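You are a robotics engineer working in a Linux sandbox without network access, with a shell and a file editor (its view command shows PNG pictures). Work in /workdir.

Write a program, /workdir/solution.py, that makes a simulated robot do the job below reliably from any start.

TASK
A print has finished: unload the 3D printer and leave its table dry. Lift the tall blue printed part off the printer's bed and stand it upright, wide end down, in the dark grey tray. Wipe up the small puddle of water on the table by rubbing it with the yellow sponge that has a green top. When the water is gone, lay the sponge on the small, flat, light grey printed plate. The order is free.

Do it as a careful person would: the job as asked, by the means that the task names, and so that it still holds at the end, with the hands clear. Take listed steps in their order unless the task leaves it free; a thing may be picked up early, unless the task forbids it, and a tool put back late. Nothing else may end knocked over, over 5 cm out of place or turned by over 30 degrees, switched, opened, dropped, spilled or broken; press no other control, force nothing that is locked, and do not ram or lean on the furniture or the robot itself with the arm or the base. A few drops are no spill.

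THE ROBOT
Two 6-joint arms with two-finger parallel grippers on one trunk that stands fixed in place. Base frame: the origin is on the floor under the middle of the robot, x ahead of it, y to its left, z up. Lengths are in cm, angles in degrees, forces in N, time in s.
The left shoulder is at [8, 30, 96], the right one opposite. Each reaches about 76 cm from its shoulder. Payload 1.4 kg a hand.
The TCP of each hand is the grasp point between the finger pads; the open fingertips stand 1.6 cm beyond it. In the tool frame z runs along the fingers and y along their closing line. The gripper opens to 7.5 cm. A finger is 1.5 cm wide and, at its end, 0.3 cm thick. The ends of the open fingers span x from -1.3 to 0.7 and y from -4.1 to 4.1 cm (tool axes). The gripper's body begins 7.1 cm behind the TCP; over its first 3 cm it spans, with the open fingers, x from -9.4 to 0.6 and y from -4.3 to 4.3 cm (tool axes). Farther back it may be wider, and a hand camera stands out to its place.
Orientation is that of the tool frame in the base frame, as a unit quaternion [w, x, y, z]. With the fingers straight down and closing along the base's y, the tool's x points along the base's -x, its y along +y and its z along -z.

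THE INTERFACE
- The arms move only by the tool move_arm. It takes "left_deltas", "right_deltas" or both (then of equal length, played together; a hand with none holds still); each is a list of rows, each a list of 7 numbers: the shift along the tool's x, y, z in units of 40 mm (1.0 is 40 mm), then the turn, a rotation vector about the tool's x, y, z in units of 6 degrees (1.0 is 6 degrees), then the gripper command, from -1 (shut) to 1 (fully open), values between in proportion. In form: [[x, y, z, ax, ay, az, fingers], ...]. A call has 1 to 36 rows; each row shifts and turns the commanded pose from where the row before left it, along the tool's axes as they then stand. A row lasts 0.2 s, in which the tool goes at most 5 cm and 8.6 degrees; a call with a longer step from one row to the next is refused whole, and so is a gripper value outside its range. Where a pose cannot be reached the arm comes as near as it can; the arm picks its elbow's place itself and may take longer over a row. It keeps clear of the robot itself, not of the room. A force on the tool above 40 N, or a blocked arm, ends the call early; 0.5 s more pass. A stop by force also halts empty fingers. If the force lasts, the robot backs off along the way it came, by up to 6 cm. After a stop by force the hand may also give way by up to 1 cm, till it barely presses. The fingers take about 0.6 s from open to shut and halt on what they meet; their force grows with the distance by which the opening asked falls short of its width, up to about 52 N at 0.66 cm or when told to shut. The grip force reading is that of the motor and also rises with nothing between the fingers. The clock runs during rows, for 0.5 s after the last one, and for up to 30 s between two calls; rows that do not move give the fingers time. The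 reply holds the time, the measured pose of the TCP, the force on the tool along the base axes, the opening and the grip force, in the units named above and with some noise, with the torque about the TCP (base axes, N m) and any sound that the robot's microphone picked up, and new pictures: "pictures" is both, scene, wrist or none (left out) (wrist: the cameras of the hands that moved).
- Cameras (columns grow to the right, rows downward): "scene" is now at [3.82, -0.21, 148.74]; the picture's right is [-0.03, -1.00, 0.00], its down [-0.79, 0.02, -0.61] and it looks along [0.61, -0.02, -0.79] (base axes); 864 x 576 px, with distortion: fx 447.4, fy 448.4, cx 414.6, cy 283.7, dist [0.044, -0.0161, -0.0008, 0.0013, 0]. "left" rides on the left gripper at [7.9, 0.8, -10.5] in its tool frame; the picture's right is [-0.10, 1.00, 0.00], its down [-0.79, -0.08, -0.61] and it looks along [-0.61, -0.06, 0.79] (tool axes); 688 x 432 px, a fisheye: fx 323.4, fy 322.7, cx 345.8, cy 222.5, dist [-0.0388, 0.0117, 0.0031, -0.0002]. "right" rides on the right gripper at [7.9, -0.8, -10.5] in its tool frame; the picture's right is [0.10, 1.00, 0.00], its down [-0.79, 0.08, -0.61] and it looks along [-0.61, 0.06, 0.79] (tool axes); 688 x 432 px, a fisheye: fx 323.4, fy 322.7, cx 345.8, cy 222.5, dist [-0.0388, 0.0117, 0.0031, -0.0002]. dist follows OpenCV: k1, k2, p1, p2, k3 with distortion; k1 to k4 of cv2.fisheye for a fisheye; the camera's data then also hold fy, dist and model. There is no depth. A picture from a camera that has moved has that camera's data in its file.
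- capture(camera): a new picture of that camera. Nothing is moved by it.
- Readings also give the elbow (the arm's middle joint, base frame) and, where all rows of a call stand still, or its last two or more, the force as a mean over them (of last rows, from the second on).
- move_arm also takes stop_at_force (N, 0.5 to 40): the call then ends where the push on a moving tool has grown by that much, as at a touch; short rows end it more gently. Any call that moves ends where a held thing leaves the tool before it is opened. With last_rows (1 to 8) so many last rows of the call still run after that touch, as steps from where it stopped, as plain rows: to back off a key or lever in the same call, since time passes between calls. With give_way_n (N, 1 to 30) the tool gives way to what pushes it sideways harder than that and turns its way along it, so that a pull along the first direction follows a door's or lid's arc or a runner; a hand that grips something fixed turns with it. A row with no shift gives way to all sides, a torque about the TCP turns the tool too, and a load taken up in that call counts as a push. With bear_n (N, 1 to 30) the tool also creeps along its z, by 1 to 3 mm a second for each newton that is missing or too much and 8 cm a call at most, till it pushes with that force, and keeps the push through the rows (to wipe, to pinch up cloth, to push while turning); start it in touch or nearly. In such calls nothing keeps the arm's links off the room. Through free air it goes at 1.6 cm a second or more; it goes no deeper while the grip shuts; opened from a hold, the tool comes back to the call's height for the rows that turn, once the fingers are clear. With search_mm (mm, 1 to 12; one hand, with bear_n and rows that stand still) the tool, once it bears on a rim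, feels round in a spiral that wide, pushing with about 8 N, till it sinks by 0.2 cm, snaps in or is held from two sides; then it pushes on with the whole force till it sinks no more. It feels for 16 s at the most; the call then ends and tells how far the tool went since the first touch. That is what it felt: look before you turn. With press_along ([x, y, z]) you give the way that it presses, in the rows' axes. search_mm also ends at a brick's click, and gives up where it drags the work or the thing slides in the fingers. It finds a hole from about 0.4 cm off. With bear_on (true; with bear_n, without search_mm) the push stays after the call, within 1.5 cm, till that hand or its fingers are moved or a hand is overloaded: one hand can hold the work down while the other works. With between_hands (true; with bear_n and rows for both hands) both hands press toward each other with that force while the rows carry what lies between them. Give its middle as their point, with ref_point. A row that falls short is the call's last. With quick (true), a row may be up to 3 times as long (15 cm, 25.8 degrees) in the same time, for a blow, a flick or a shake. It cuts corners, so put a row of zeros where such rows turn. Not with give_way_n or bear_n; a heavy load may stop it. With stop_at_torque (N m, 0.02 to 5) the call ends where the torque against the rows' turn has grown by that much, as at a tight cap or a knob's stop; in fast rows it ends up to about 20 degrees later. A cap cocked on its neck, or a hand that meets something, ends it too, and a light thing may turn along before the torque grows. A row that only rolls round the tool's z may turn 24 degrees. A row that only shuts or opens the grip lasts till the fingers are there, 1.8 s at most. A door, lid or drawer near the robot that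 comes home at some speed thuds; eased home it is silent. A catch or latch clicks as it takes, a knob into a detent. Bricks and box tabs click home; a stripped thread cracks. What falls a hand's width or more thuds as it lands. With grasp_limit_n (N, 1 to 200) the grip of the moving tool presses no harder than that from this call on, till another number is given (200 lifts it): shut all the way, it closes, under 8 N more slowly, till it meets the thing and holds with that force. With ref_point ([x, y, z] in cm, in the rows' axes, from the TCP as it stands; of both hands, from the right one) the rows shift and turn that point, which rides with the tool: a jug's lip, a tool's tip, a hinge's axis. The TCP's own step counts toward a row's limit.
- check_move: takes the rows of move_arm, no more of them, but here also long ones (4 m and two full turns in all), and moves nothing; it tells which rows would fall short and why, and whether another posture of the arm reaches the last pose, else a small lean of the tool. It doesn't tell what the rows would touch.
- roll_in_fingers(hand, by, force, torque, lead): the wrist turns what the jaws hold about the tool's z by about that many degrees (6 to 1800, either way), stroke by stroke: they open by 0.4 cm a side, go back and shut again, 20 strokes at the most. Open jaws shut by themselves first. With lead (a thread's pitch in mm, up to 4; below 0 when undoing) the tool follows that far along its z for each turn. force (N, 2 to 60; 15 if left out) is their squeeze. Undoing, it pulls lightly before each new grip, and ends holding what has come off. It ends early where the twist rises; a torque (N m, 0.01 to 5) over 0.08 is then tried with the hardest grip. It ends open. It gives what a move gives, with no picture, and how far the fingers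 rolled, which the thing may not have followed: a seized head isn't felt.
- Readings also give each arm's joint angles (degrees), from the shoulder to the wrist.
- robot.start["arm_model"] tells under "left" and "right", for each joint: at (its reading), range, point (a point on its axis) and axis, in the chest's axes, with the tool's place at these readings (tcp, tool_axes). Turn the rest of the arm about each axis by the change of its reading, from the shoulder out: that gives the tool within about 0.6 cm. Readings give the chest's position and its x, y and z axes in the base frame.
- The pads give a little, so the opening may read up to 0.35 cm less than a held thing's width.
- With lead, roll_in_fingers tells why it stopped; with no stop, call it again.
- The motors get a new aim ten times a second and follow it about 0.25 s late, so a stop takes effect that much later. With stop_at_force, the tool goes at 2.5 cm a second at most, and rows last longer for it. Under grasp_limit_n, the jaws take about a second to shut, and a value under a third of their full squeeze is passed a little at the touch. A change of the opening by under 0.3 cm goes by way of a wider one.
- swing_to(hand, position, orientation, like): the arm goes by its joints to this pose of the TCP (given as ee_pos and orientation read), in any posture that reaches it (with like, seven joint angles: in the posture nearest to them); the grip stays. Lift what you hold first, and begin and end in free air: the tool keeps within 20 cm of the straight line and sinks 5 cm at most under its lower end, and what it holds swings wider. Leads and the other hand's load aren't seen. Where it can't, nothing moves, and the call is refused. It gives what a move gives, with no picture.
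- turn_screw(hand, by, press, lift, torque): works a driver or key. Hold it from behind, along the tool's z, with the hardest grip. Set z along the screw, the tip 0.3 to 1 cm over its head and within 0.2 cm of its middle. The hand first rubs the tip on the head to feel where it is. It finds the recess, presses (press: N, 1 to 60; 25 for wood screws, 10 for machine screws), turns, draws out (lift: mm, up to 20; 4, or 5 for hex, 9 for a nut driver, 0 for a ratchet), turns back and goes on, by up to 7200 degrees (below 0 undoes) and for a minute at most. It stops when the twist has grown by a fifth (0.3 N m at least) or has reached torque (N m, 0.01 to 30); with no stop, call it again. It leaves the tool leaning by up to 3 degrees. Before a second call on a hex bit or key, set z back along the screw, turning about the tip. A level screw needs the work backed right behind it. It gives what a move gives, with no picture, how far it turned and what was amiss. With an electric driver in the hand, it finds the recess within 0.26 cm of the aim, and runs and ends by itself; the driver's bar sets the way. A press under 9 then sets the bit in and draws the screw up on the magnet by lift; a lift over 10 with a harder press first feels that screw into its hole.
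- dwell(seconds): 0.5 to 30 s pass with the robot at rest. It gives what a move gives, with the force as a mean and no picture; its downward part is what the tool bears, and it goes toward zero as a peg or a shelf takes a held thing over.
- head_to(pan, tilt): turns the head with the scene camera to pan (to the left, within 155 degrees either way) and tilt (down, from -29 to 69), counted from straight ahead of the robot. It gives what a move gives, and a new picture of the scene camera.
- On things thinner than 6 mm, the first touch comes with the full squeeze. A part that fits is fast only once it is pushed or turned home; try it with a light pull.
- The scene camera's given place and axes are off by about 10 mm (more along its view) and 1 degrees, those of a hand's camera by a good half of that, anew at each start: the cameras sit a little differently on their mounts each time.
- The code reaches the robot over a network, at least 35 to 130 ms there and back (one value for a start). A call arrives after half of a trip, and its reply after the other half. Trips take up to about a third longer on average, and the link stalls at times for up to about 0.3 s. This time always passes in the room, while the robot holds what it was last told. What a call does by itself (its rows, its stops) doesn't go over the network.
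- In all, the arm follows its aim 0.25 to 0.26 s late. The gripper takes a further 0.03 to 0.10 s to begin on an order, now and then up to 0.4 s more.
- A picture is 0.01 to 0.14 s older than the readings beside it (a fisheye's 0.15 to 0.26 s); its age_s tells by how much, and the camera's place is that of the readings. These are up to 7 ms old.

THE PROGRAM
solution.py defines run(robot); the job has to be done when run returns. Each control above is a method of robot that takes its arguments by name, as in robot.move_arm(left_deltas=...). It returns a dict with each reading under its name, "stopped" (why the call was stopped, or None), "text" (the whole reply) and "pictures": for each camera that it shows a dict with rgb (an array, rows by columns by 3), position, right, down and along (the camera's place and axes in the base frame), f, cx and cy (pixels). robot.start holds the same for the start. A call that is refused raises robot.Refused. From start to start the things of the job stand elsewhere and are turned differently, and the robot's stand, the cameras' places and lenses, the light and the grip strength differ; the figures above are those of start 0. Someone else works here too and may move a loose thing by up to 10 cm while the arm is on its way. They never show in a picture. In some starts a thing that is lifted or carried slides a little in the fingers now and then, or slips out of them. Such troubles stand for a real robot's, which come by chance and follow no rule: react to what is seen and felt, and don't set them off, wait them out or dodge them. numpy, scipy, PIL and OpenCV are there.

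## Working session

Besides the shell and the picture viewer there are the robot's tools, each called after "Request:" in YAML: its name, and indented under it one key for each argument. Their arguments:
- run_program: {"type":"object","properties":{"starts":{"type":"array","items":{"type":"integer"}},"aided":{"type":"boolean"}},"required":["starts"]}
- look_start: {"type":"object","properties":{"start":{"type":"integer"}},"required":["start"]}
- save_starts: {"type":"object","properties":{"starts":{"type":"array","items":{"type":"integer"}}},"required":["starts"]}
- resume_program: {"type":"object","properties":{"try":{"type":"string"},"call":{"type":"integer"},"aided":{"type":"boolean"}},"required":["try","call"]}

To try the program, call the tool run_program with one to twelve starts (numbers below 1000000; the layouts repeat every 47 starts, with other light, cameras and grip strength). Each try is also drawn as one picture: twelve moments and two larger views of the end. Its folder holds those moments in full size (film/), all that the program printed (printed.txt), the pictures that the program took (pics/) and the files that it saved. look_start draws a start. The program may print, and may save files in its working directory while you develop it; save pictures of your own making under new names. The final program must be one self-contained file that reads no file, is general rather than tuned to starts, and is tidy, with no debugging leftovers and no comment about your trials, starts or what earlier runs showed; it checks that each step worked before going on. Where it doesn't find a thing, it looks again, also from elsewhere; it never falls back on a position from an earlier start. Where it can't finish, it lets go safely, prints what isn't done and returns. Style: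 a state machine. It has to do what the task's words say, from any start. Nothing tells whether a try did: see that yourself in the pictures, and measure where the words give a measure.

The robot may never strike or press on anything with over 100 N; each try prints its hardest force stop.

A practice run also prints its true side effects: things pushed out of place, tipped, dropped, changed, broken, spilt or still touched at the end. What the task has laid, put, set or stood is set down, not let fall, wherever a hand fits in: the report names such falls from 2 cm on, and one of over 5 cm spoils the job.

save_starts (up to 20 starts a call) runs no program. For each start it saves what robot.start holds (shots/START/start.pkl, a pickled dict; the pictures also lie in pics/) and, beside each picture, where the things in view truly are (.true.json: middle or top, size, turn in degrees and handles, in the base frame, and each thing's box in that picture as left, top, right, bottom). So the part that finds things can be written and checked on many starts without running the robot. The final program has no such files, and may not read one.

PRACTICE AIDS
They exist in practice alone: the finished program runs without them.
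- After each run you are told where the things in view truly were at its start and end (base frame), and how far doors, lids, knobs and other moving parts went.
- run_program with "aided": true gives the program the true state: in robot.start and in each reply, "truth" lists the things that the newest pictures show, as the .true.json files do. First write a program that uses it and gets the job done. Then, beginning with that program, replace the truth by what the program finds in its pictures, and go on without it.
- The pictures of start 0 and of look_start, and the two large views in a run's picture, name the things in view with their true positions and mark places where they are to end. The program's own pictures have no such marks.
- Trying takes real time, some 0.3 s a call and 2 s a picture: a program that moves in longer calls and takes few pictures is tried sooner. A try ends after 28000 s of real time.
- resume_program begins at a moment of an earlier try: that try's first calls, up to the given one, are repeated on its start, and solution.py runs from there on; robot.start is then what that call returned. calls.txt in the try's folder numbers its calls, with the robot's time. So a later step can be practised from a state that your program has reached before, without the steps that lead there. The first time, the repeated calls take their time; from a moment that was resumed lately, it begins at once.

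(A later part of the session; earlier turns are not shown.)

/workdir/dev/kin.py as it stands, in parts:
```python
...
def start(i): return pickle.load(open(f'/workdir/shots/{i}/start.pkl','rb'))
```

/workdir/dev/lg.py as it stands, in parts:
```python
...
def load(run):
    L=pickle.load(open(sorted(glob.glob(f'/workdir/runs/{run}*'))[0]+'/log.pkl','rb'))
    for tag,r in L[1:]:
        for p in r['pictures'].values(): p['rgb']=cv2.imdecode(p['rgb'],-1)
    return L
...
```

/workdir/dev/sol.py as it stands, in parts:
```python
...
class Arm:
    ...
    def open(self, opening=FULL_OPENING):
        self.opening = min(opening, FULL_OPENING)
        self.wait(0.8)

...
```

View /workdir/dev/z.jpg

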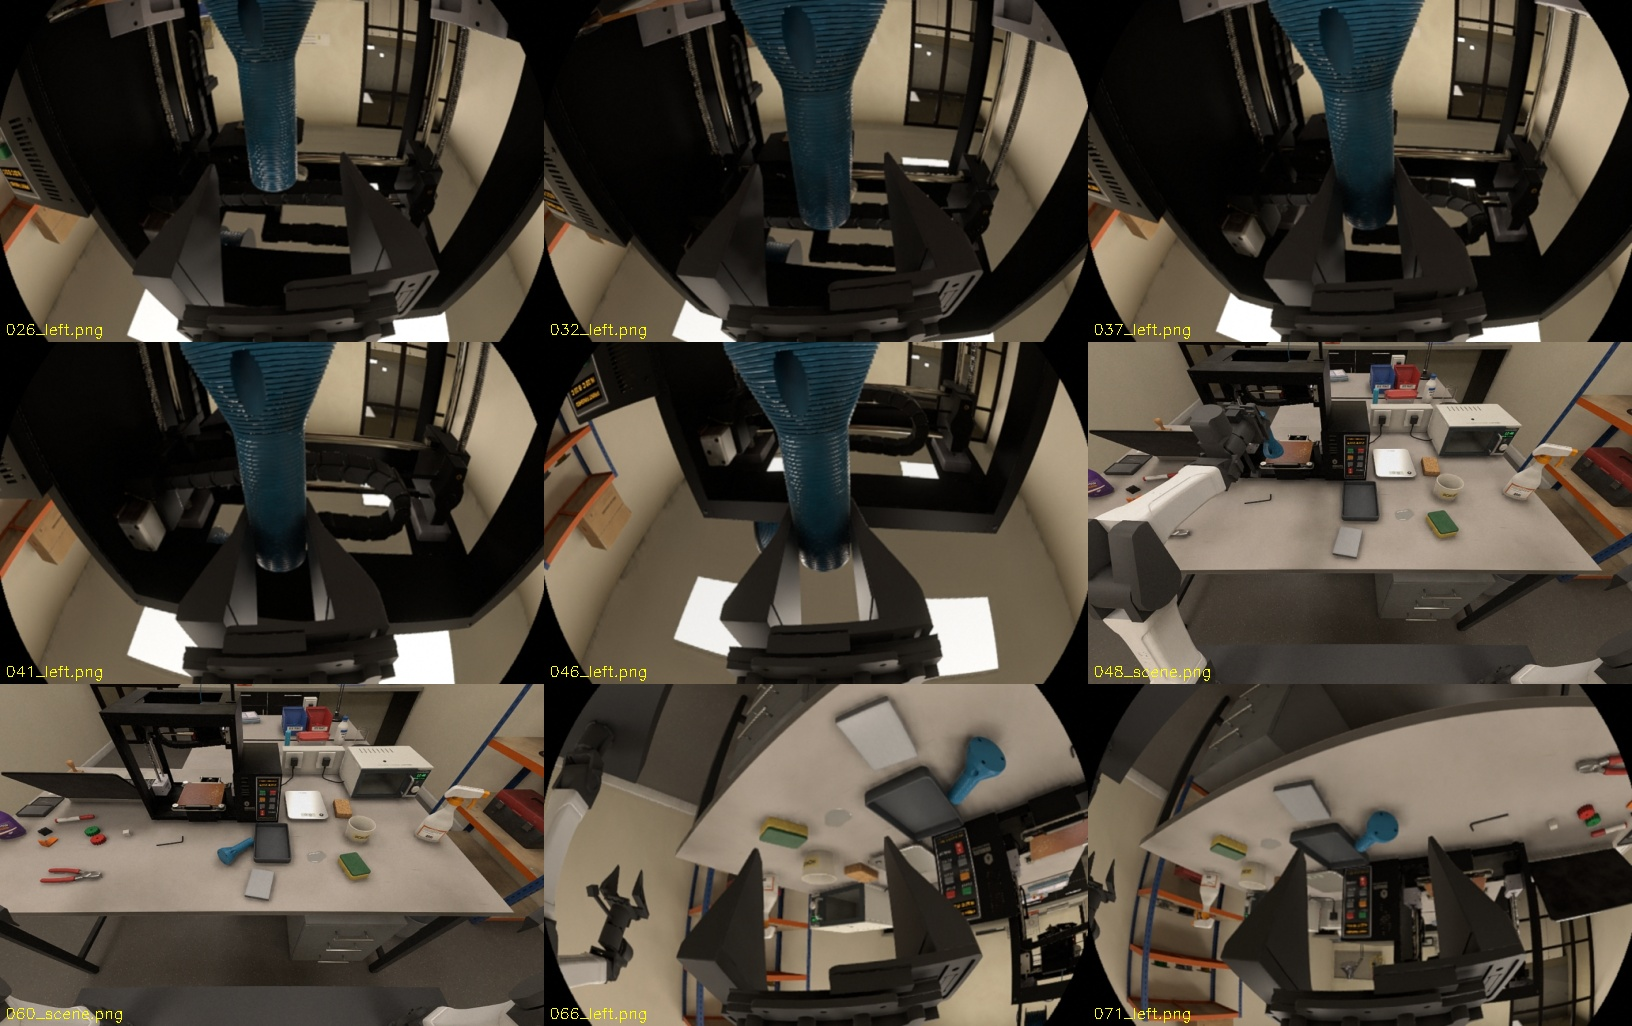

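```bash
cd /workdir; cp solution.py dev/final_v5.py; sed -n 235,241p solution.py; sed -n 306,596p solution.py
```

```text
ON_EDGE = Pose.step([0.0, SPONGE.size[2] / 2, SPONGE.size[1] / 2, 90.0, 0.0, 0.0])
TURNED_OVER = Pose.step([0.0, 0.0, SPONGE.size[2], 180.0, 0.0, 0.0])
BED_EDGE = slab(2.0, 12.0, 4.0, 0.1) + [-5.0, 0.0, -2.7]    # with its clip, as it lies from the part on the bed


# ---------------------------------------------------------------- pictures

    def outline(self, pieces, pose, spacing=0.4):
        """For each piece: points along its outline as seen from here, and the way on from each."""
        outlines = []
        for piece in pieces:
            rays = pose.place(piece) - self.pose.at
            facing = rays @ swing(UP, unit(unit(rays).mean(axis=0)))
            hull = cv2.convexHull((1000 * facing[:, :2] / facing[:, 2:]).astype(np.float32), returnPoints=False)
            corners = piece[np.r_[hull.ravel(), hull[0]]]
            way = np.r_[0, np.cumsum(np.linalg.norm(np.diff(corners, axis=0), axis=1))]
            steps = np.arange(0, way[-1] - 0.05, spacing)
            outlines.append([np.column_stack([np.interp(steps + ahead, way, c) for c in corners.T])
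                             for ahead in (0, 0.05)])
        return outlines

    def silhouette(self, pieces, pose):
        mask = np.zeros_like(self.clear)
        for points, _ in self.outline(pieces, pose, 0.2):
            cv2.fillPoly(mask, [np.round(self.project(pose.place(points))).astype(np.int32)], 1)
        return mask

    def hide(self, mask, margin):
        self.clear[grow(mask, margin) > 0] = 0

    def hide_balls(self, balls):
        for middle, radius in balls:
            depth = self.pose.local(middle)[2]
            pixel = self.project(middle)
            if depth > 2 * radius and np.abs(pixel).max() < 3000:
                size = self.focal[0] * radius * np.linalg.norm(middle - self.pose.at) / depth ** 2
                cv2.circle(self.clear, tuple(int(v) for v in pixel), int(size), 0, -1)


def light_colour(colours):
    light = colours.sum(axis=1)
    return np.median(colours[light >= 0.7 * np.percentile(light, 80)], axis=0) + 1e-3


def pick(image, pixels):
    pixels = np.clip(pixels, -1e4, 1e4).astype(np.float32)
    return cv2.remap(image, pixels[..., 0], pixels[..., 1], cv2.INTER_LINEAR)


def grow(mask, pixels):
    return cv2.dilate(mask.astype(np.uint8), cv2.getStructuringElement(cv2.MORPH_ELLIPSE, (2 * pixels + 1,) * 2))


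def opened(mask, size):
    return cv2.morphologyEx(mask.astype(np.uint8), cv2.MORPH_OPEN, np.ones((size, size)))


def closed(mask, size):
    return cv2.morphologyEx(mask.astype(np.uint8), cv2.MORPH_CLOSE, np.ones((size, size)))


def within(area, point):
    return area[0] < point[0] < area[1] and area[2] < point[1] < area[3]


def grid(area, z, cell=CELL):
    x, y = np.meshgrid(np.arange(area[0], area[1], cell), np.arange(area[2], area[3], cell), indexing="ij")
    return np.stack([x, y, np.full_like(x, z)], axis=-1)


def patches(mask, least):
    """The connected patches of a mask that have at least so many cells, the largest first."""
    _, labels, stats, _ = cv2.connectedComponentsWithStats(mask.astype(np.uint8))
    areas = stats[1:, cv2.CC_STAT_AREA]
    return [labels == k + 1 for k in np.argsort(-areas)[:12] if areas[k] >= least]


# ---------------------------------------------------------------- finding things

def edge_offsets(view, colour, pixels, outward, search):
    """How far outward of each pixel the colour ends, and whether it clearly does so there."""
    steps = np.arange(-search - 5, search + 6)
    lines = pixels[:, None] + outward[:, None] * steps[:, None]
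    drop = cv2.filter2D(pick(colour, lines), -1, np.array([[1, 2, 2, 0, -2, -2, -1]], np.float32) / 5)
    drop *= cv2.erode(pick(view.clear, lines), np.ones((1, 7), np.uint8))
    each = np.arange(len(pixels))
    rough = 5 + np.argmax((drop * np.exp(-0.5 * (steps / (1.5 * search)) ** 2))[:, 5:-5], axis=1)
    slope = np.linalg.norm(np.gradient(pick(view.rgb, lines), axis=1), axis=2)
    near = np.abs(np.arange(len(steps)) - rough[:, None]) <= 3
    sharp = np.argmax(slope * near, axis=1)
    before, peak, after = (slope[each, sharp + k] for k in (-1, 0, 1))
    between = np.clip(0.5 * (after - before) / np.maximum(2 * peak - before - after, 1e-6), -0.5, 0.5)
    return steps[sharp] + between, drop[each, rough] > 0.3


def fit_outline(view, shape, colour, guess, slack, reach, frame=None):
    """Moves a shape from a guessed pose till its outline lies on the edges of its colour.

    slack: how far the guess may be off along and about the axes of the frame, which are the base's
    through the shape's middle unless given; reach: how far in pixels.
    """
    slack = np.maximum(slack, 1e-3)
    frame = frame or Pose.upright(guess.place(shape.middle))
    held = frame.inverse() @ guess

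    def posed(x):
        return frame @ Pose.step(x * slack) @ held

    def misfit(x):
        gaps = ((view.project(posed(x).place(points)) - targets) * outward).sum(axis=1)
        soft = max(1.0, search / 4)
        return np.r_[0.8 * np.sign(gaps) * soft * np.sqrt(np.log1p((gaps / soft) ** 2)), x]

    x = np.zeros(6)
    for search in (reach, reach, reach * 2 // 3, reach // 3 + 1, 3, 3):
        pose = posed(x)
        points, onward = (np.vstack(v) for v in zip(*view.outline(shape.pieces, pose)))
        pixels = view.project(pose.place(points))
        outward = unit(view.project(pose.place(onward)) - pixels + 1e-9)[:, ::-1] * [1, -1]
        offsets, use = edge_offsets(view, colour, pixels, outward, search)
        use &= pick(view.silhouette(shape.pieces, pose), (pixels + 3 * outward)[None])[0] == 0
        if use.sum() < 12:
            return None
        points, outward, targets = points[use], outward[use], (pixels + outward * offsets[:, None])[use]
        x = least_squares(misfit, x, method="lm", max_nfev=80).x
    return posed(x)


def agreement(view, shape, colour, pose):
    """How much more of the colour lies in the shape than round it, and the share of it in sight."""
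    inside = view.silhouette(shape.pieces, pose)
    margin = max(3, int(0.15 * np.sqrt(inside.sum())))
    around = (grow(inside, margin) > inside) & (view.clear > 0)
    seen = (inside > 0) & (view.clear > 0)
    if min(seen.sum(), around.sum()) < 20:
        return 0.0, 0.0
    return float(colour[seen].mean() - colour[around].mean()), float(seen.sum() / inside.sum())


def best_fit(view, shape, colour, guesses, slack, reach, frame=None, least=0.55):
    """The pose that agrees best with the picture, from any of the guesses; None if none agrees."""
    best, best_score = None, least
    for guess in guesses:
        pose = fit_outline(view, shape, colour, guess, np.asarray(slack, float), reach, frame)
        if pose is not None:
            score, share = agreement(view, shape, colour, pose)
            if score > best_score and share > 0.3:
                best, best_score = pose, score
    return best


def snapped(view, shape, colour, pose, radius):
    """The pose shifted on its level, by about that radius at most, to where it covers most of the colour."""
    middle = pose.place(shape.middle)
    inside = view.silhouette(shape.pieces, pose)
    left, top, width, height = cv2.boundingRect(inside)
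    if not width:
        return pose
    cover = cv2.filter2D((2 * colour - 1) * view.clear, -1, inside[top:top + height, left:left + width],
                         anchor=(0, 0), borderType=cv2.BORDER_CONSTANT)
    shifts = np.stack(np.indices(cover.shape)[::-1], axis=-1) - [left, top]
    near = np.linalg.norm(shifts, axis=-1) < radius * view.focal[0] / np.linalg.norm(middle - view.pose.at)
    return pose.shifted(view.on_level(view.project(middle) + shifts[near][cover[near].argmax()], middle[2]) - middle)


def find_flat(view, shape, expected=None, stance=NO_STEP):
    """The pose of the tray, the plate or the sponge in a picture of the table."""
    length, width, height = shape.size
    colour = shape.colour(view)
    points = grid(WORK_AREA, TABLE_Z + (height if shape is PLATE else stance.place(shape.middle)[2]))
    mask = view.sample(colour * view.clear, points) > 0.5
    mask = opened(closed(mask, 3) | (closed(mask, 41) > view.sample(view.clear, points)), 7)
    green = view.sample(green_colour(view), points)
    guesses, joined = [expected] if expected else [], []
    for patch in patches(mask, 0.4 * length * width / CELL ** 2):
        share = patch.sum() * CELL ** 2 / (length * width)
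        if share > 2.6 or (shape is SPONGE and green[patch].mean() < 0.03):
            continue
        middle, _, yaw = cv2.minAreaRect(points[patch][:, :2].astype(np.float32))
        poses = [Pose.upright([*middle, TABLE_Z], yaw + extra) @ stance for extra in range(0, 180, 15)]
        guesses += poses[::6 if stance is NO_STEP else 3]
        if share > 1.2:     # it may touch something of its own colour
            joined += poses

    def fit(poses):
        least = 0.55 if shape is not PLATE else 0.78 if view.fisheye else 0.63
        return best_fit(view, shape, colour, poses, (3, 3, 0, 0, 0, 20), 7, least=least)

    return fit(guesses) or fit([snapped(view, shape, colour, pose, length / 2) for pose in joined])


def find_sponge(view):
    """The pose of the sponge in a picture of the table, lying flat or standing on a long edge."""
    colour, green = SPONGE.colour(view), green_colour(view)

    def green_top(pose):
        return view.sample(green, pose.place(SPONGE.edges() * [0.8, 0.7, 1])[None]).mean()

    flat = find_flat(view, SPONGE)
    if flat and green_top(flat) > 0.8:
        return flat
    poses = filter(None, (flat, find_flat(view, SPONGE, stance=ON_EDGE)))
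    pose = max(poses, key=lambda p: agreement(view, SPONGE, colour, p)[0], default=None)
    return max((pose, pose @ TURNED_OVER), key=green_top) if pose and pose.tilt > 45 else pose


def levelled(seen, hand):
    """A measured pose turned upright about the hand, whose readings are off by some degrees."""
    righting = rotvec(swing(seen.axes[:, 2], UP))
    righting *= min(1.0, 7.0 / (np.linalg.norm(righting) + 1e-6))
    return Pose.upright(hand.at + turn(righting) @ (seen.at - hand.at), seen.yaw)


def measure_flat(view, shape, expected, hand):
    """The pose of the plate or the sponge in a hand camera's picture."""
    colour = shape.colour(view)
    guesses = [expected] + [snapped(view, shape, colour, expected, radius) for radius in (3, 10)]
    seen = best_fit(view, shape, colour, guesses, (3, 3, 1.2, 4, 4, 12), 24, least=0.78)
    return levelled(seen, hand) if seen and seen.tilt < 20 else None


def find_foot(view, expected):
    """The pose of the part's foot in the head camera's picture, while the hand hides the stem."""
    colour = FOOT.colour(view)
    guess = snapped(view, FOOT, colour, expected, 5)
    view.hide_balls([(guess.place([0, 0, 7]), 4.0)])
    return best_fit(view, FOOT, colour, [guess], (3, 3, 0, 0, 0, 0), 6, least=0.63)


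def on_bed(part):
    return part.at[2] > BED_Z - 4.5


def find_part(view):
    """The pose of the blue part in a picture of the table; beyond the free table it stands on the bed."""
    colour = PART.colour(view)
    guesses = []
    for patch in patches(closed((colour > 0.5) * view.clear, 3), 200):
        middle = np.argwhere(patch)[:, ::-1].mean(axis=0)
        base = BED_Z if view.on_level(middle, TABLE_Z + PART_MIDDLE)[0] > FREE_TABLE_END else TABLE_Z
        guesses.append(Pose.upright(at_height(view.on_level(middle, base + PART_MIDDLE), base)))
    guesses = [guess for guess in guesses if within(WORK_AREA, guess.at)]
    return best_fit(view, PART, colour, guesses, (3, 3, 0, 0, 0, 0), 6)


def measure_part(view, expected):
    """The pose of the standing part in a hand camera's picture, which shows it upside down."""
    if on_bed(expected):
        view.hide(view.silhouette([BED_EDGE], expected), 3)
    colour = PART.colour(view)
    top = expected.place([0, 0, PART.size[2]])
    distance = np.linalg.norm(top - view.pose.at)
    guesses = [expected]
    for patch in patches(opened(colour > 0.5, 7), 1500)[:2]:
        rows, columns = np.nonzero(patch)
        end = [columns[rows > rows.max() - 15].mean(), rows.max() - 0.5 * view.focal[0] * STEM_RADIUS / distance]
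        guesses.append(expected.shifted(view.pose.at + distance * view.ray(end) - top))
    return best_fit(view, PART, colour, guesses, (3, 3, 3, 5, 5, 0), 24)


def measure_held(view, shape, hand, held):
    """The pose of the thing in the hand, in its camera's picture. The part may have swung between the pads."""
    colour = shape.colour(view)
    if shape is SPONGE:
        return best_fit(view, shape, colour, [hand @ held], (1.0, 0.3, 1.0, 0, 0, 0), 24, hand)
    for swings, least in (((0,), 0.82), (range(-20, 71, 10), 0.72)):
        guesses = [hand @ Pose.step([0, 0, 0, 0, -angle, 0]) @ held for angle in swings]
        pose = best_fit(view, shape, colour, guesses, (1.5, 0.2, 0.4, 2, 4, 2), 24, hand, least)
        if pose:
            return pose
    return None


def camera_correction(view, tool, lightness):
    """How far a hand camera sits from its given place, as the open fingertips show."""
    dark = opened(lightness < -0.6, 2)
    tips = tool.place([FINGERTIP, FINGERTIP * [1, -1, 1]])
    found = []
    for column, row in view.project(tips).astype(int):
        top, left = row - 60, column - 50
        fingers = [p for p in patches(dark[top:row + 70, left:column + 50], 200) if p[-1].any()]
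        if not fingers or fingers[0][0].any():
            return None
        rows, columns = np.nonzero(fingers[0])
        found.append([left + columns[rows <= rows.min() + 2].mean() - 0.5, top + rows.min() - 1.0])
    fit = least_squares(lambda shift: (view.project(tips - view.pose.axes @ shift) - found).ravel(), np.zeros(3))
    return Pose(fit.x, np.eye(3)) if np.abs(fit.fun).max() < 3 and np.linalg.norm(fit.x) < 2.5 else None


def excess(values, trusted, size):
    """How far values lie above the median of their neighbours, of which those not trusted count as zero."""
    coded = np.where(trusted, np.clip(128 + 250 * values, 0, 255), 128).astype(np.uint8)
    return values - (cv2.medianBlur(coded, size) - 127.5) / 250


class TableMap:
    """The table from above, as one picture shows it: how much room there is, and where it looks wet.
```

```bash
cd /workdir; sed -n 680,987p solution.py; sed -n 1029,1066p solution.py
```

```text
    def links(self, pose):
        """The way out along the arm's plane, the shoulder, the forearm's end and the wrist."""
        wrist = pose.place(WRIST)
        out = towards(self.heading_to(wrist))
        link = unit(out * (pose.axes[:, 2] @ out) + UP * pose.axes[2, 2])
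        return out, self.root + 2 * out, wrist - WRIST_LINK * link, wrist

    def spare_reach(self, pose):
        _, shoulder, end, _ = self.links(pose)
        return self.length - np.linalg.norm(end - shoulder)

    def within_reach(self, pose):
        _, shoulder, end, _ = self.links(pose)
        return pose.shifted(min(self.spare_reach(pose) - LEAST_SPARE, 0.0) * unit(end - shoulder))

    def raised(self, rise):
        """The tool's pose after a turn at the shoulder alone, which asks for no more reach."""
        out, shoulder, _, _ = self.links(self.pose)
        pitch = turn(np.cross(out, UP) * np.degrees(rise / flat_distance(self.pose.at, shoulder)))
        return Pose(shoulder + pitch @ (self.pose.at - shoulder), pitch @ self.pose.axes)

    def leeway(self, pose):
        """How far a pose lies inside the arm's limits, with five degrees of a joint counted as 1 cm."""
        out, shoulder, end, wrist = self.links(pose)
        span = np.linalg.norm(end - shoulder)
        rise, link_rise = (bearing([v @ out, v[2]]) for v in (end - shoulder, wrist - end))
        droop = arccos((FOREARM ** 2 + span ** 2 - UPPER_ARM ** 2) / (2 * FOREARM * span))
        bend = wrap(rise - droop - link_rise)
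        roll = arccos(pose.axes[:, 0] @ np.cross(np.cross(UP, out), unit(wrist - end)))
        return min(self.length - span, span - 14, (bend + 74) / 5, (101 - bend) / 5, (110 - roll) / 5)

    def hand_balls(self, pose):
        """Balls that cover the hand from the wrist to the roots of the fingers."""
        _, _, end, wrist = self.links(pose)
        palm = pose.place([[-4.4, y, -10.0] for y in (-4.5, 0.0, 4.5)])
        middles = [*palm, (palm[1] + wrist) / 2, wrist, (wrist + end) / 2, end]
        return [(middle, 5.0) for middle in middles] + [(middle, 3.0) for middle in pose.place(HAND_CAMERA)]

    def balls(self):
        _, shoulder, end, _ = self.links(self.pose)
        middles = [*np.linspace(end, self.elbow, 9), *np.linspace(self.elbow, shoulder, 9)]
        return self.hand_balls(self.pose) + [(middle, 5.0) for middle in middles]

    def freedom(self, pose, part):
        """The leeway at a pose, or the hand's distance from the tall part where that is less."""
        if not part:
            return self.leeway(pose)
        stem = part.place(np.linspace(0, PART.size[2], 8)[:, None] * UP)
        gaps = [np.linalg.norm(stem - middle, axis=1).min() - radius for middle, radius in self.hand_balls(pose)]
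        return min(self.leeway(pose), min(gaps) - STEM_RADIUS)

    def stand_off(self, pose, way):
        """The pose shifted by the whole way, or by as much of it as is in reach."""
        poses = [pose.shifted(share * way) for share in (1.0, 0.85, 0.7, 0.55)]
        return next((p for p in poses if self.leeway(p) > LEAST_SPARE), poses[-1])

    def fingers(self):
        """The two fingers as convex pieces in tool axes."""
        return [np.array([[x, side * (self.width / 2 + y), z]
                          for back, thickness, z in ((-1.3, 0.35, 1.6), (-9.4, 2.7, -7.0))
                          for x in (back, 0.7) for y in (0, thickness)]) for side in (-1, 1)]

    def play(self, steps, **options):
        grip = 2 * self.opening / FULL_OPENING - 1
        rows = [[*map(float, step[:3] / ROW_SHIFT), *map(float, step[3:] / ROW_TURN), grip] for step in steps]
        for first in range(0, len(rows), ROWS_PER_CALL):
            reply = self.robot.move_arm(**{f"{self.side}_deltas": rows[first:first + ROWS_PER_CALL]}, **options)
            self.read(reply)
            if reply["stopped"]:
                if "force" in reply["stopped"] and self.spare_reach(self.pose) < NEARLY_STRAIGHT:
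                    self.length -= 0.3      # from now on the arm stays more bent
                raise StepFailed(f"the {self.side} arm stopped: {reply['stopped']}")
        return reply

    def wait(self, seconds, **options):
        return self.play(np.zeros((round(seconds / ROW_TIME), 6)), **options)

    def move(self, *poses, speed=FAST):
        """Goes through the poses, as far as they are in reach. A nearly straight arm is given time to come to rest."""
        poses, steps = [self.within_reach(pose) for pose in poses], []
        for here, there in zip((self.pose, *poses), poses):
            shift, spin = there.at - here.at, rotvec(here.axes.T @ there.axes)
            count = int(max(np.linalg.norm(shift), np.linalg.norm(spin) / 2.2) / (speed * ROW_TIME)) + 1
            steps += [np.r_[shift @ here.axes @ turn(spin * k / count), spin] / count for k in range(count)]
        self.play(steps)
        if self.spare_reach(self.pose) < NEARLY_STRAIGHT:
            self.wait(1.2)

    def shift(self, *ways, speed=STEADY):
        self.move(*(self.pose.shifted(by) for by in np.cumsum(ways, axis=0)), speed=speed)

    def error(self, pose):
        """How far the tool is from a pose, with six degrees counted as 1 cm."""
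        return max(np.linalg.norm(pose.at - self.pose.at), np.linalg.norm(rotvec(pose.axes.T @ self.pose.axes)) / 6)

    def reach(self, pose, speed=STEADY, tolerance=0.35):
        """Moves to a pose and takes out what the joints' sag leaves."""
        self.move(pose, speed=speed)
        pose = self.within_reach(pose)
        for _ in range(3):
            if self.error(pose) < tolerance:
                break
            self.move(pose, speed=min(speed, SLOW))
        if self.error(pose) > tolerance + 1.5:
            raise StepFailed(f"the {self.side} hand did not get to its place")

    def rise_to(self, z):
        if self.pose.at[2] < z - 1:
            self.shift(UP * (z - self.pose.at[2]))

    def go_aside(self, x, y, heading, lean):
        """To a place at travelling height on the arm's own side."""
        place = Pose(np.array([x, y * self.outward, TRAVEL_Z]), tool_axes(heading * self.outward, lean))
        if np.linalg.norm(place.at - self.pose.at) > 4:
            self.rise_to(TRAVEL_Z - 1)
            self.move(place)

    def withdraw(self):
        """Takes the open fingers off a thing: straight up if they point down, else back, lifting a low camera."""
        ahead = towards(self.heading)
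        if self.pose.axes[2, 2] < -0.6:
            self.shift(5 * UP)
        else:
            rise = 3 * UP if self.pose.at[2] < BED_Z + 7 else 0 * UP
            self.shift(rise - 3 * ahead, rise - 8 * ahead)
            self.go_aside(34, 33, 0, 40)

    def touch_down(self, goal):
        """Sinks in short steps till the hand stays behind them; returns how far above the goal that is.

        A longer first step takes up the joints' friction, which would feel like a touch.
        """
        self.reach(goal.shifted(HOVER * UP), SLOW, 0.6)
        self.shift(-HOVER / 2 * UP, speed=SLOW)
        heights = [self.pose.at[2]]
        while self.holding and len(heights) < 20 and heights[-1] > goal.at[2] - 3.0:
            self.shift(-SINK_STEP * UP, speed=SLOW)
            heights.append(self.pose.at[2])
            lags = [steps * SINK_STEP - (heights[-1 - steps] - heights[-1]) for steps in range(min(len(heights), 5))]
            if max(lags) > (0.75 if heights[-1] < goal.at[2] + 1.2 else 1.3):
                return heights[-1] - goal.at[2]
        raise StepFailed(f"the {self.side} hand did not feel its load touch down")

    def shut(self, force):
        self.opening = 0
        self.wait(1.6, grasp_limit_n=force)

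    def open(self, opening=FULL_OPENING):
        self.opening = min(opening, FULL_OPENING)
        self.wait(0.8)

    def let_go(self):
        """Opens by stages, so that the thing settles between the fingers."""
        self.open(self.width + 1.0)
        self.open()

    def look(self):
        view = View(self.wait(ROW_TIME, pictures="wrist")["pictures"][self.side], self.camera_correction)
        view.hide(view.silhouette([np.vstack(self.fingers())] if self.holding else self.fingers(), self.pose), 5)
        return view

    def look_from(self, x, y, heading):
        """A picture of the table from the raised hand, which then goes back."""
        start = self.pose
        self.move(Pose(np.array([x, y, LOOKOUT_Z]), tool_axes(heading, 35)))
        view = self.look()
        self.move(start)
        return view

    def calibrate(self):
        """Finds the hand camera's true place from the fingertips, seen against the light table."""
        lightness = -np.inf
        for count, (x, y) in enumerate(((30, 30), (29, 40), (33, 22), (36, 36), (30, 48))):
            self.go_aside(x, y, 0, 12)
            view = self.look()
            lightness = np.maximum(lightness, view.lightness)
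            correction = camera_correction(view, self.pose, lightness) if count else None
            if correction:
                self.camera_correction = correction
                return


class Head:
    """The head camera. Its given pose is corrected by things that a hand has measured as well."""

    def __init__(self, robot, arms):
        self.robot, self.arms = robot, arms
        self.sightings = {}
        self.correction = NO_STEP

    def look(self, angles=HEAD_ANGLES[0]):
        reply = self.robot.head_to(pan=angles[0], tilt=angles[1])
        return View(reply["pictures"]["scene"], self.correction)

    def hide_arms(self, view):
        for arm in self.arms:
            view.hide_balls(arm.balls())
            view.hide(view.silhouette(arm.fingers(), arm.pose), 6)

    def learn(self, shape, view, seen, measured):
        """Turns and shifts the camera so that what it has seen lies where the hand has measured it."""
        seen, measured = seen.place(shape.middle), measured.place(shape.middle)
        self.sightings[shape] = unit(view.pose.local(seen)), view.given.local(measured)

        def misfit(x):
            gaps = [np.cross(ray, Pose.step(x).local(point)) / 0.4 for ray, point in self.sightings.values()]
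            return np.r_[np.ravel(gaps), x / [0.8, 0.8, 1.2, 0.8, 0.8, 0.8]]

        self.correction = Pose.step(least_squares(misfit, np.zeros(6)).x)
        view.pose = view.given @ self.correction


# ---------------------------------------------------------------- choosing poses

def choose(candidates, merit):
    return max(candidates, key=merit)


def lean_of(up):
    """The tool's lean at which this direction in tool axes points up."""
    return float(np.degrees(np.arctan2(-up[0], -up[2])))


def hand_pose(held, at, heading, lean):
    """The tool's pose that brings the middle of a held thing's underside to a point."""
    axes = tool_axes(heading, lean)
    return Pose(at - axes @ held.at, axes)


def placing(arm, held, at, heading, lean):
    """The same pose as the arm reads it, with the errors that were found at the grip."""
    return hand_pose(held, at + arm.height_error * UP, heading, lean + arm.lean_error)


def rests_on(thing, support, shape, margin):
    offset = np.abs(support.local(thing.at)[:2])
    return bool(np.all(offset < np.array(shape.size[:2]) / 2 - margin)) and thing.tilt < 20


def plan_part_grip(arm, part):
    """The steepest grip on the stem that leaves some reach to spare: a steep hand keeps its camera high."""
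    point = part.place(PART_GRIP_HEIGHT * UP)
    heading = arm.heading_to(point)

    def gripping(lean, short):
        return Pose(point - short * towards(heading), tool_axes(heading, lean))

    def merit(choice):
        lean, short = choice
        leeway = arm.leeway(gripping(*choice))
        return 20 * min(leeway, LEAST_SPARE) + 0.15 * min(leeway, 2.4) - 0.03 * lean - 0.4 * short ** 2

    return gripping(*choose(product(range(*PART_GRIP_LEAN), np.arange(0, 3.5, 0.15)), merit))


def plan_set_down(arm, held, things):
    """A pose that stands the part in the tray while the low hand camera clears the rim and the table.

    The hand comes from the left of the head's line of sight, so that the head sees the part's foot.
    """
    tray = things[TRAY]
    ahead = towards(arm.heading_to(tray.at))
    edges = np.vstack([pose.place(shape.edges()) for shape, pose in things.items() if shape is not PART])

    def setting(along, across, twist, tip):
        spot = tray.place([along, across, TRAY_FLOOR + PART.size[0] / 2 * np.sin(np.radians(tip))])
        heading = arm.heading_to(spot) + twist
        return spot - CREEP * towards(heading), heading, lean_of(held.axes[:, 2]) - tip

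    def merit(choice):
        along, across, twist, tip = choice
        camera = hand_pose(held, *setting(*choice)).shifted(CREEP / 2 * ahead).place(HAND_CAMERA)
        gap = min(cdist(camera, edges).min(), camera[:, 2].min() - TABLE_Z - TRAY_FLOOR) - HAND_CAMERA_RADIUS
        leeway = arm.leeway(placing(arm, held, *setting(*choice)).shifted(HOVER * UP))
        nearer = (tray.axes[:, 0] @ ahead) * along <= 0
        return (min(gap, 1.8) + min(gap, 0.7) + 2 * min(leeway, 1.5) - 0.04 * tip - 0.003 * abs(twist + 10)
                - 0.02 * max(twist, 0) - (0.07 if nearer else 0.3) * abs(along) - 1.2 * abs(across))

    choices = product((0, -1.5, 1.5, -3, 3), (0, -1, 1), range(-30, 11, 10), range(0, 16, 3))
    return placing(arm, held, *setting(*choose(choices, merit)))


def plan_sponge_grip(arm, sponge, goals):
    """A grip across the sponge, leaning as far as it takes to reach the places where it has to go."""

    def gripping(lean, flip, roll):
        point = sponge.place([0, 0, SPONGE_GRIP_HEIGHT + 0.03 * abs(roll)])
        return Pose(point, turn(roll * sponge.axes[:, 0]) @ tool_axes(sponge.yaw + flip, lean))

    def merit(choice):
        lean, _, roll = choice
        grip = gripping(*choice)
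        poses = [grip, grip.shifted(-7 * grip.axes[:, 2])]
        poses += [Pose(at_height(goal, TABLE_Z + 9), tool_axes(arm.heading_to(goal), lean)) for goal in goals]
        return min(*map(arm.leeway, poses), 1.5) - 0.04 * abs(lean - 32) - 0.06 * abs(roll)

    return gripping(*choose(product(range(24, 47, 2), (0, 180), range(-15, 16, 3)), merit))


def plan_tip(arm, sponge):
    """A pose beside the upper half of the green side of a sponge on its edge, and the push from there."""
    push = -sponge.axes[:, 2]
    beside = sponge.place(SPONGE.middle) + 2.8 * UP - 4.5 * push
    poses = [Pose(beside, tool_axes(bearing(push) + side, lean)) for side in (-90, 90) for lean in (10, 20, 30, 40)]
    return choose(poses, lambda p: min(arm.leeway(p), arm.leeway(p.shifted(7.5 * push)), 2.0)), 7.5 * push


def plan_lay(arm, held, plate, part):
    """A pose that lays the sponge on the plate, as nearly along it as the arm allows."""
    spot = plate.place([0, 0, PLATE.size[2]])

    def laying(skew):
        heading = plate.yaw + skew
        return hand_pose(held, spot - CREEP * towards(heading), heading, lean_of(held.axes[:, 2]))

    def merit(skew):
        pose = laying(skew)
        return min(arm.freedom(pose, part), arm.leeway(pose.shifted(HOVER * UP)), 1.2) - 0.02 * abs(wrap(skew, 180))

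    return laying(choose(range(-180, 180, 6), merit))


def plan_lookouts(arm, goal, part):
    """Poses near a goal from which the hand camera sees past the sponge, the freest first."""
    side = goal.axes[:, 1]
    back = np.cross(UP, side)
    poses = [goal.shifted(way) for way in (HOVER * UP + 3 * back + 9 * side, HOVER * UP + 3 * back - 9 * side,
                                           11 * UP + 5 * back)]
    return sorted((p for p in poses if arm.freedom(p, part) > 0.3), key=lambda p: -arm.freedom(p, part))


def plan_put_down(arm, held, table, part):
    """A pose that sets a held thing on a dry spot of the table, where a steep hand can grip it again."""
    lean = lean_of(held.axes[:, 2])
    water = table.puddle()

    def putting(spot, lean):
        return placing(arm, held, spot, arm.heading_to(spot), lean)

    def merit(spot):
        pose = putting(spot, low_lean)
        room = table.room_at([spot, *pose.place(HAND_CAMERA)]) - [5, 2, 2]
        dry = np.inf if water is None else cdist([spot], water).min() - 10
        reach = min(arm.freedom(pose, part), arm.leeway(putting(spot, min(lean, PART_GRIP_LEAN[0]))))
        return min(*room, dry, reach, 3.0) - 0.03 * flat_distance(spot, arm.pose.at)
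```

```bash
cd /workdir/dev; cat harness.py; echo ----; cat inject5.py; echo ----; cat lg.py; echo ---; python3 - <<'E'
import pickle
s=pickle.load(open('/workdir/shots/0/start.pkl','rb'))
m=s['arm_model']['left']
print(m.keys() if isinstance(m,dict) else type(m))
for k,v in m.items(): print(k,v)
E
sed -n 1,60p kin.py
```

```text
# ======== development harness (not part of the final program)
import pickle as _pickle, time as _time, traceback as _tb, contextlib as _cl
np.set_printoptions(precision=2, suppress=True, linewidth=200)
_LOG = []
_STATE = ['']
_TRUTH = {}
_NAMES = {"blue part": 'blue printed part', "foot of the blue part": 'blue printed part', "tray": 'finished parts tray', "sponge": 'sponge', "plate": 'grey printed plate'}


class _Proxy:
    def __init__(s, robot):
        s._r = robot; s.start = robot.start; s.Refused = robot.Refused; s.n = 0
        _LOG.append(('start', robot.start))

    def __getattr__(s, name):
        f = getattr(s._r, name)

        def call(**kw):
            r = f(**kw); s.n += 1
            for t in r.get('truth') or []:
                o = _TRUTH.get(t['name'])
                mine = {'blue printed part': ('FETCH_PART', 'LIFT_PART', 'SET_PART', 'PUT_DOWN'), 'sponge': ('GRASP_SPONGE', 'CHECK_WATER', 'WIPE', 'LAY_SPONGE')}.get(t['name'], ())
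                if o and t['name'] in _NAMES.values() and 'centre' in t and np.linalg.norm(np.subtract(t['centre'], o['centre'])) > 1.5 and not (o['st'] in mine and (t['name'] != 'sponge' or o['st'] != 'GRASP_SPONGE' or o['centre'][2] > 94 or t['centre'][2] > 94)) and not (_STATE[0] in mine and t['centre'][2] > 94):
                    print(f"MOVED {t['name']} {o['centre']} -> {t['centre']} yaw {o.get('yaw')} -> {t.get('yaw')} at #{s.n}")
                _TRUTH[t['name']] = {**t, 'st': _STATE[0]}
            q = dict(r); q['pictures'] = {c: {**p, 'rgb': cv2.imencode('.png', np.ascontiguousarray(p['rgb']))[1]} for c, p in (r.get('pictures') or {}).items()}
            q['kw'] = kw; q['call'] = name
            _LOG.append((_STATE[0], q))
            side = 'left' if 'left_deltas' in kw else 'right' if 'right_deltas' in kw else None
            if side:
                w, x, y, z = r[side + '_orientation']; R = Rotation.from_quat([x, y, z, w]).as_matrix()
                d = np.array(kw[side + '_deltas'])
                print(f"  #{s.n} t={r['time']} {side[0]} n={len(d)} d={np.linalg.norm(d[:, :3].sum(0)) * 4:.1f} at={np.array(r[side + '_ee_pos'])} hd={bearing(R[:, 1]) - 90:.0f} lean={lean_of(R[2]):.1f} w={r[side + '_width']} F={r[side + '_wrist_force']} {'PIC' if q['pictures'] else ''} {r['stopped'] or ''}" + (' | ' + ' '.join(l for l in r['text'].split('\n') if 'sound' in l.lower() or 'heard' in l.lower()) if 'sound' in r['text'].lower() or 'heard' in r['text'].lower() else ''))
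            else:
                print(f"  #{s.n} t={r.get('time')} {name} {kw}")
            return r
        return call


def _wrap():
    g = globals()
    bf = g['best_fit']

    def best_fit_logged(view, shape, colour, guesses, *a, **k):
        p = bf(view, shape, colour, guesses, *a, **k)
        t = _TRUTH.get(_NAMES[shape.name])
        tt = f" truth {t['centre']} {t.get('yaw', '')} {t.get('tilt', '')}" if t else ''
        if p is None: print(f"    fit {shape.name} {'hand' if view.fisheye else 'head'}: NONE of {len(guesses)}{tt}")
        else:
            sc = agreement(view, shape, colour, p)
            print(f"    fit {shape.name} {'hand' if view.fisheye else 'head'}: mid {p.place([0, 0, shape.size[2] / 2])} yaw {p.yaw:.0f} tilt {rotvec(swing(UP, p.axes[:, 2]))[:2].round(1)} agr {sc[0]:.2f}/{sc[1]:.2f}{tt}")
        _LOG[-1][1].setdefault('fits', []).append((shape.name, view.fisheye, None if p is None else (p.at, p.axes), (view.pose.at, view.pose.axes), np.packbits(view.clear), [(q.at, q.axes) for q in guesses]))
        return p
    g['best_fit'] = best_fit_logged
    td = Arm.touch_down

    def td_logged(self, z):
        print('    touch_down to', z.at)
        d = td(self, z); print(f'    touch {d:.2f} above expected, height_error {self.height_error:.2f}'); return d
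    Arm.touch_down = td_logged
    lg = Arm.let_go

    def lg_logged(self):
        if _TRUTH and self.side == 'left':
            self.wait(0.2, pictures='wrist'); t = _TRUTH['blue printed part']
            print('    release', t['centre'], t.get('tilt'), 'hand', self.pose.at, 'hd', round(self.heading))
        lg(self)
    Arm.let_go = lg_logged
    for st in State:
        if hasattr(Job, st.name.lower()):
            def mk(f, n):
                def h(self):
                    _STATE[0] = n; print('==', n)
                    out = f(self)
                    if n == 'PREPARE': print('    corr', [a.pose.axes.T @ a.look().given.axes @ a.camera_correction.at for a in self.arms] if 0 else [a.camera_correction.at for a in self.arms])
                    if n in ('SURVEY', 'CHECK_WATER'): print('    water', None if self.water is None else (self.water.mean(0), len(self.water) * CELL ** 2), self.undone if n == 'SURVEY' else '', 'headcorr', self.head.correction.at, rotvec(self.head.correction.axes))
                    if self.held is not None and n not in ('SURVEY', 'RECOVER'): print(f'    held at {self.held.at} lean {lean_of(self.held.axes[:, 2]):.1f}')
                    return out
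                return h
            setattr(Job, st.name.lower(), mk(getattr(Job, st.name.lower()), st.name))


_wrap()
_run = run


def run(robot):
    try:
        with open('trace.txt', 'w') as f, _cl.redirect_stdout(f):
            _run(_Proxy(robot))
    except Exception:
        _tb.print_exc(); print(_tb.format_exc())
    finally:
        _pickle.dump(_LOG, open('log.pkl', 'wb'))
        if _TRUTH:
            for a, b in (('blue printed part', 'finished parts tray'), ('sponge', 'grey printed plate')):
                if a in _TRUTH and b in _TRUTH:
                    print(a[:6], Pose.upright(_TRUTH[b]['centre'], _TRUTH[b]['yaw']).local(_TRUTH[a]['centre']).round(1), _TRUTH[a].get('tilt', ''), end='; ')
        lines = open('trace.txt').read().split('\n')
        print(' '.join(l[3:] if l.startswith('==') else '\n' + l + '\n' for l in lines if l and not l.startswith(' ')).replace('PREPARE SURVEY APPROACH_PART GRASP_PART LIFT_PART SET_PART SURVEY', 'part-ok').replace('GRASP_SPONGE CHECK_WATER WIPE CHECK_WATER LAY_SPONGE SURVEY', 'sponge-ok'))
----


# ======== data collection (development only)
def _survey(self):
    for arm in self.arms:
        arm.go_aside(21, 56, 60, 20)
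    self.look_round((PART, TRAY, SPONGE, PLATE))
    for x, y, heading in ((32, 0, -45), (26, 20, -20), (40, 30, 0)):
        arm = self.left
        start = arm.pose
        arm.move(Pose(np.array([x, y, 114.0]), tool_axes(heading, 35)))
        v = arm.look(); v.hide_balls(self.right.balls())
        _LOG[-1][1]['corr'] = (arm.camera_correction.at, np.packbits(v.clear))
        arm.move(start)
    return State.FINISHED
Job.survey = _survey
----
import sys,pickle,glob,cv2,numpy as np
from sol import *
from ov import overlay,sheet
np.set_printoptions(precision=2,suppress=True,linewidth=200)
SH={s.name:s for s in(PART,TRAY,SPONGE,PLATE,FOOT)}
def load(run):
    L=pickle.load(open(sorted(glob.glob(f'/workdir/runs/{run}*'))[0]+'/log.pkl','rb'))
    for tag,r in L[1:]:
        for p in r['pictures'].values(): p['rgb']=cv2.imdecode(p['rgb'],-1)
    return L
def toolof(r,side):
    w,x,y,z=r[side+'_orientation'];return Pose(np.array(r[side+'_ee_pos']),Rotation.from_quat([x,y,z,w]).as_matrix())
def viewof(r,f=None):
    cam=list(r['pictures'])[0];v=View(r['pictures'][cam])
    if f is None and r.get('fits'): f=r['fits'][0]
    if f is not None:
        v.pose=Pose(*f[3]);v.clear=np.unpackbits(f[4])[:v.clear.size].reshape(v.clear.shape)
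    return v
def full(r,sc=.6,label=''):
    v=viewof(r,r['fits'][-1] if r.get('fits') else None)
    im=(255*(np.clip(v.rgb,0,255)/255)**.8*(0.65+.35*v.clear[...,None])).astype('uint8').copy()
    for f in r.get('fits',[]):
        if f[2] is not None:
            p=Pose(*f[2]);v.pose=Pose(*f[3])
            for pts,_ in v.outline(SH[f[0]].pieces,p,.3):
                for q in v.project(p.place(pts)): cv2.circle(im,(int(round(q[0])),int(round(q[1]))),1,(255,0,0),-1)
    im=cv2.resize(im,(int(864*sc),int(560*sc)),interpolation=cv2.INTER_AREA);cv2.putText(im,label,(4,16),0,.5,(255,255,0));return im
if __name__=='__main__':
    ims=[]
    for arg in sys.argv[2:]:
        run,ks=arg.split(':');L=load(run)
        ks=[int(k) for k in ks.split(',')] if ks[0].isdigit() else [k for k,(t,r) in enumerate(L) if t==ks and r['pictures']]
        ims+=[full(L[k][1],float(sys.argv[1]),f'{run} #{k} {L[k][0]}') for k in ks]
    sheet(ims,max(1,int(1.85/float(sys.argv[1]))))
---
dict_keys(['at', 'range', 'point', 'axis', 'slides', 'tcp', 'tool_axes'])
at [0.02, 4.82, 0.0, 87.43, 87.79, 89.74, -0.23]
range [[-148.0, 173.0], [-88.0, 118.0], [0.0, 0.0], [2.0, 175.0], [-88.0, 88.0], [2.0, 178.0], [-118.0, 118.0]]
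point [[6.0, 30.0, -4.09], [8.0, 30.0, 0.0], [8.0, 30.0, 0.0], [10.22, 30.0, 26.31], [34.94, 29.99, 31.34], [38.88, 29.99, 23.93], [34.93, 29.97, 20.41]]
axis [[0.0, 0.0, -1.0], [0.0004, 1.0, 0.0], [0.0, 0.0, 0.0], [0.0004, 1.0, 0.0], [0.0004, 1.0, 0.0], [1.0, -0.0004, -0.0008], [0.0008, 0.0045, 1.0]]
slides [False, False, False, False, False, False, False]
tcp [30.52, 29.93, 7.31]
tool_axes [[-1.0, 0.0045, 0.0007], [0.0045, 1.0, -0.0045], [-0.0008, -0.0045, -1.0]]
import numpy as np, pickle, json, cv2
from scipy.spatial.transform import Rotation as Rot
from scipy.optimize import least_squares
class Kin:
    def __init__(s,start,side):
        m=start['arm_model'][side]
        k=[i for i,a in enumerate(m['axis']) if np.linalg.norm(a)>0.5]
        s.k=k
        s.at=np.array(m['at'])[k]; s.rng=np.array(m['range'])[k]
        s.pt=np.array(m['point'])[k]+np.array(start['chest position']); s.ax=np.array(m['axis'])[k]
        s.ax/=np.linalg.norm(s.ax,axis=1)[:,None]
        s.tcp=np.array(m['tcp'])+np.array(start['chest position']); s.R=Rot.from_matrix(np.array(m['tool_axes']).T).as_matrix()
    def fk(s,q):
        R=np.eye(3);t=np.zeros(3);pts=[]
        for i in range(6):
            pts.append(R@s.pt[i]+t)
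            Ri=cv2.Rodrigues(s.ax[i]*np.radians(q[i]-s.at[i]))[0]
            t=t+R@(s.pt[i]-Ri@s.pt[i]); R=R@Ri
        return R@s.tcp+t,R@s.R,pts
    def ik(s,p,R,q0=None):
        def f(q):
            a,B,_=s.fk(q)
            return np.r_[a-p,20*cv2.Rodrigues(B@R.T)[0].ravel()]
        lo=s.rng[:,0].copy();lo[2]=14
        r=least_squares(f,np.clip(s.at if q0 is None else q0,lo+.1,s.rng[:,1]-.1),bounds=(lo,s.rng[:,1]),max_nfev=60)
        return r.x,np.linalg.norm(r.fun)
def tool(heading,lean):
    """lean 0 = fingers down; 90 = level"""
    return Rot.from_euler('ZY',[heading,-lean],degrees=True).as_matrix()@np.diag([-1.,1,-1])
def truth(i):
    T={}
    for c in ['left','right','scene']:
        for t in json.load(open(f'/workdir/shots/{i}/pics/000_{c}.true.json'))['things']: T[t['name']]=t
    return T
def start(i): return pickle.load(open(f'/workdir/shots/{i}/start.pkl','rb'))
```

```bash
cd /workdir/runs; ls | wc -l; grep -l "left the tool\|not in the hand" */printed.txt | while read f; do echo "$f: $(grep -h 'left the tool\|not in the hand' $f | cut -c1-150 | head -2)"; grep -c "inject\|INJECT\|_drop\|_slip" $(dirname $f)/solution.py; done; cat ../dev/inject6.py; cat ../dev/inject2.py | head -60; cat ../dev/ov.py
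```

```text
207
009_start9/printed.txt: LAY_SPONGE failed: the sponge is not in the hand
0
010_start15/printed.txt: LIFT_PART failed: the blue part is not in the hand
0
010_start25/printed.txt: LIFT_PART failed: the left arm stopped: stopped in row 1 (left hand): the held thing left the tool; the commanded pose is now the measured one
0
011_start25/printed.txt: LIFT_PART failed: the left arm stopped: stopped in row 10 (left hand): the held thing left the tool; the commanded pose is now the measured one
0
015_start32/printed.txt: LIFT_PART failed: the left arm stopped: stopped in row 6 (left hand): the held thing left the tool; the commanded pose is now the measured one
0
016_start20/printed.txt: LIFT_PART failed: the left arm stopped: stopped in row 7 (left hand): the held thing left the tool; the commanded pose is now the measured one
0
023_start489463/printed.txt: LIFT_PART failed: the left arm stopped: stopped in row 1 (left hand): the held thing left the tool; the commanded pose is now the measured one
0
053_start261767/printed.txt: SET_PART failed: the left arm stopped: stopped in row 4 (left hand): the held thing left the tool; the commanded pose is now the measured one
0


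# ======== fault injection (development only): the head is blind to one thing in the surveys
_ft = Job.find_things
def _mode():
    return {3: 'water', 21: PLATE, 8: SPONGE, 40: PART}[{(56.8, -45.2): 3, (40.2, -20.3): 21, (51.8, -35.9): 8, (46.7, -32.5): 40}[tuple([t for t in _LOG[0][1]['truth'] if t['name'] == 'sponge'][0]['centre'][:2])]]
def _find_blind(self, view, last):
    f = _ft(self, view, last)
    if not view.fisheye and _mode() in f and not (_mode() is PLATE and f[PLATE] is last):
        del f[_mode()]
    return f
Job.find_things = _find_blind
_ti = TableMap.__init__
def _init_blind(self, view, things):
    _ti(self, view, things)
    if not view.fisheye and _mode() == 'water':
        self.wet[:] = 0; self.speckle[:] = 0
TableMap.__init__ = _init_blind


# ======== fault injection (development only): the part is put down on the table; the plate belief is displaced
_done = set()
_sp = Job.set_part
def _set_part(self):
    if 'put' not in _done:
        _done.add('put'); print('INJECT put down'); return State.PUT_DOWN
    return _sp(self)
Job.set_part = _set_part
import numpy as np, cv2
def overlay(v,sh,pose,size=330,colour=None,label=''):
    px=np.vstack([v.project(pose.place(p)) for p,_ in v.outline(sh.pieces,pose,0.15)])
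    c=(px.max(0)+px.min(0))/2;r=(px.max(0)-px.min(0)).max()*.65;k=size/(2*r)
    M=np.array([[k,0,size/2-k*c[0]],[0,k,size/2-k*c[1]]])
    img=(255*(np.clip(v.rgb,0,255)/255)**.7)*(0.6+0.4*v.clear[...,None]) if colour is None else np.repeat(colour[...,None]*255,3,2)
    im=np.clip(cv2.warpAffine(img.astype('float32'),M,(size,size),flags=cv2.INTER_LINEAR),0,255).astype('uint8').copy()
    for q in px@M[:,:2].T+M[:,2]: cv2.circle(im,(int(round(q[0])),int(round(q[1]))),1,(255,0,0),-1)
    cv2.putText(im,label,(3,14),0,.45,(255,255,0))
    return im
def sheet(ims,n,path='/workdir/dev/z.jpg'):
    ims=list(ims)
    while len(ims)%n: ims.append(ims[0]*0)
    cv2.imwrite(path,np.vstack([np.hstack(ims[i:i+n]) for i in range(0,len(ims),n)])[...,::-1])
```

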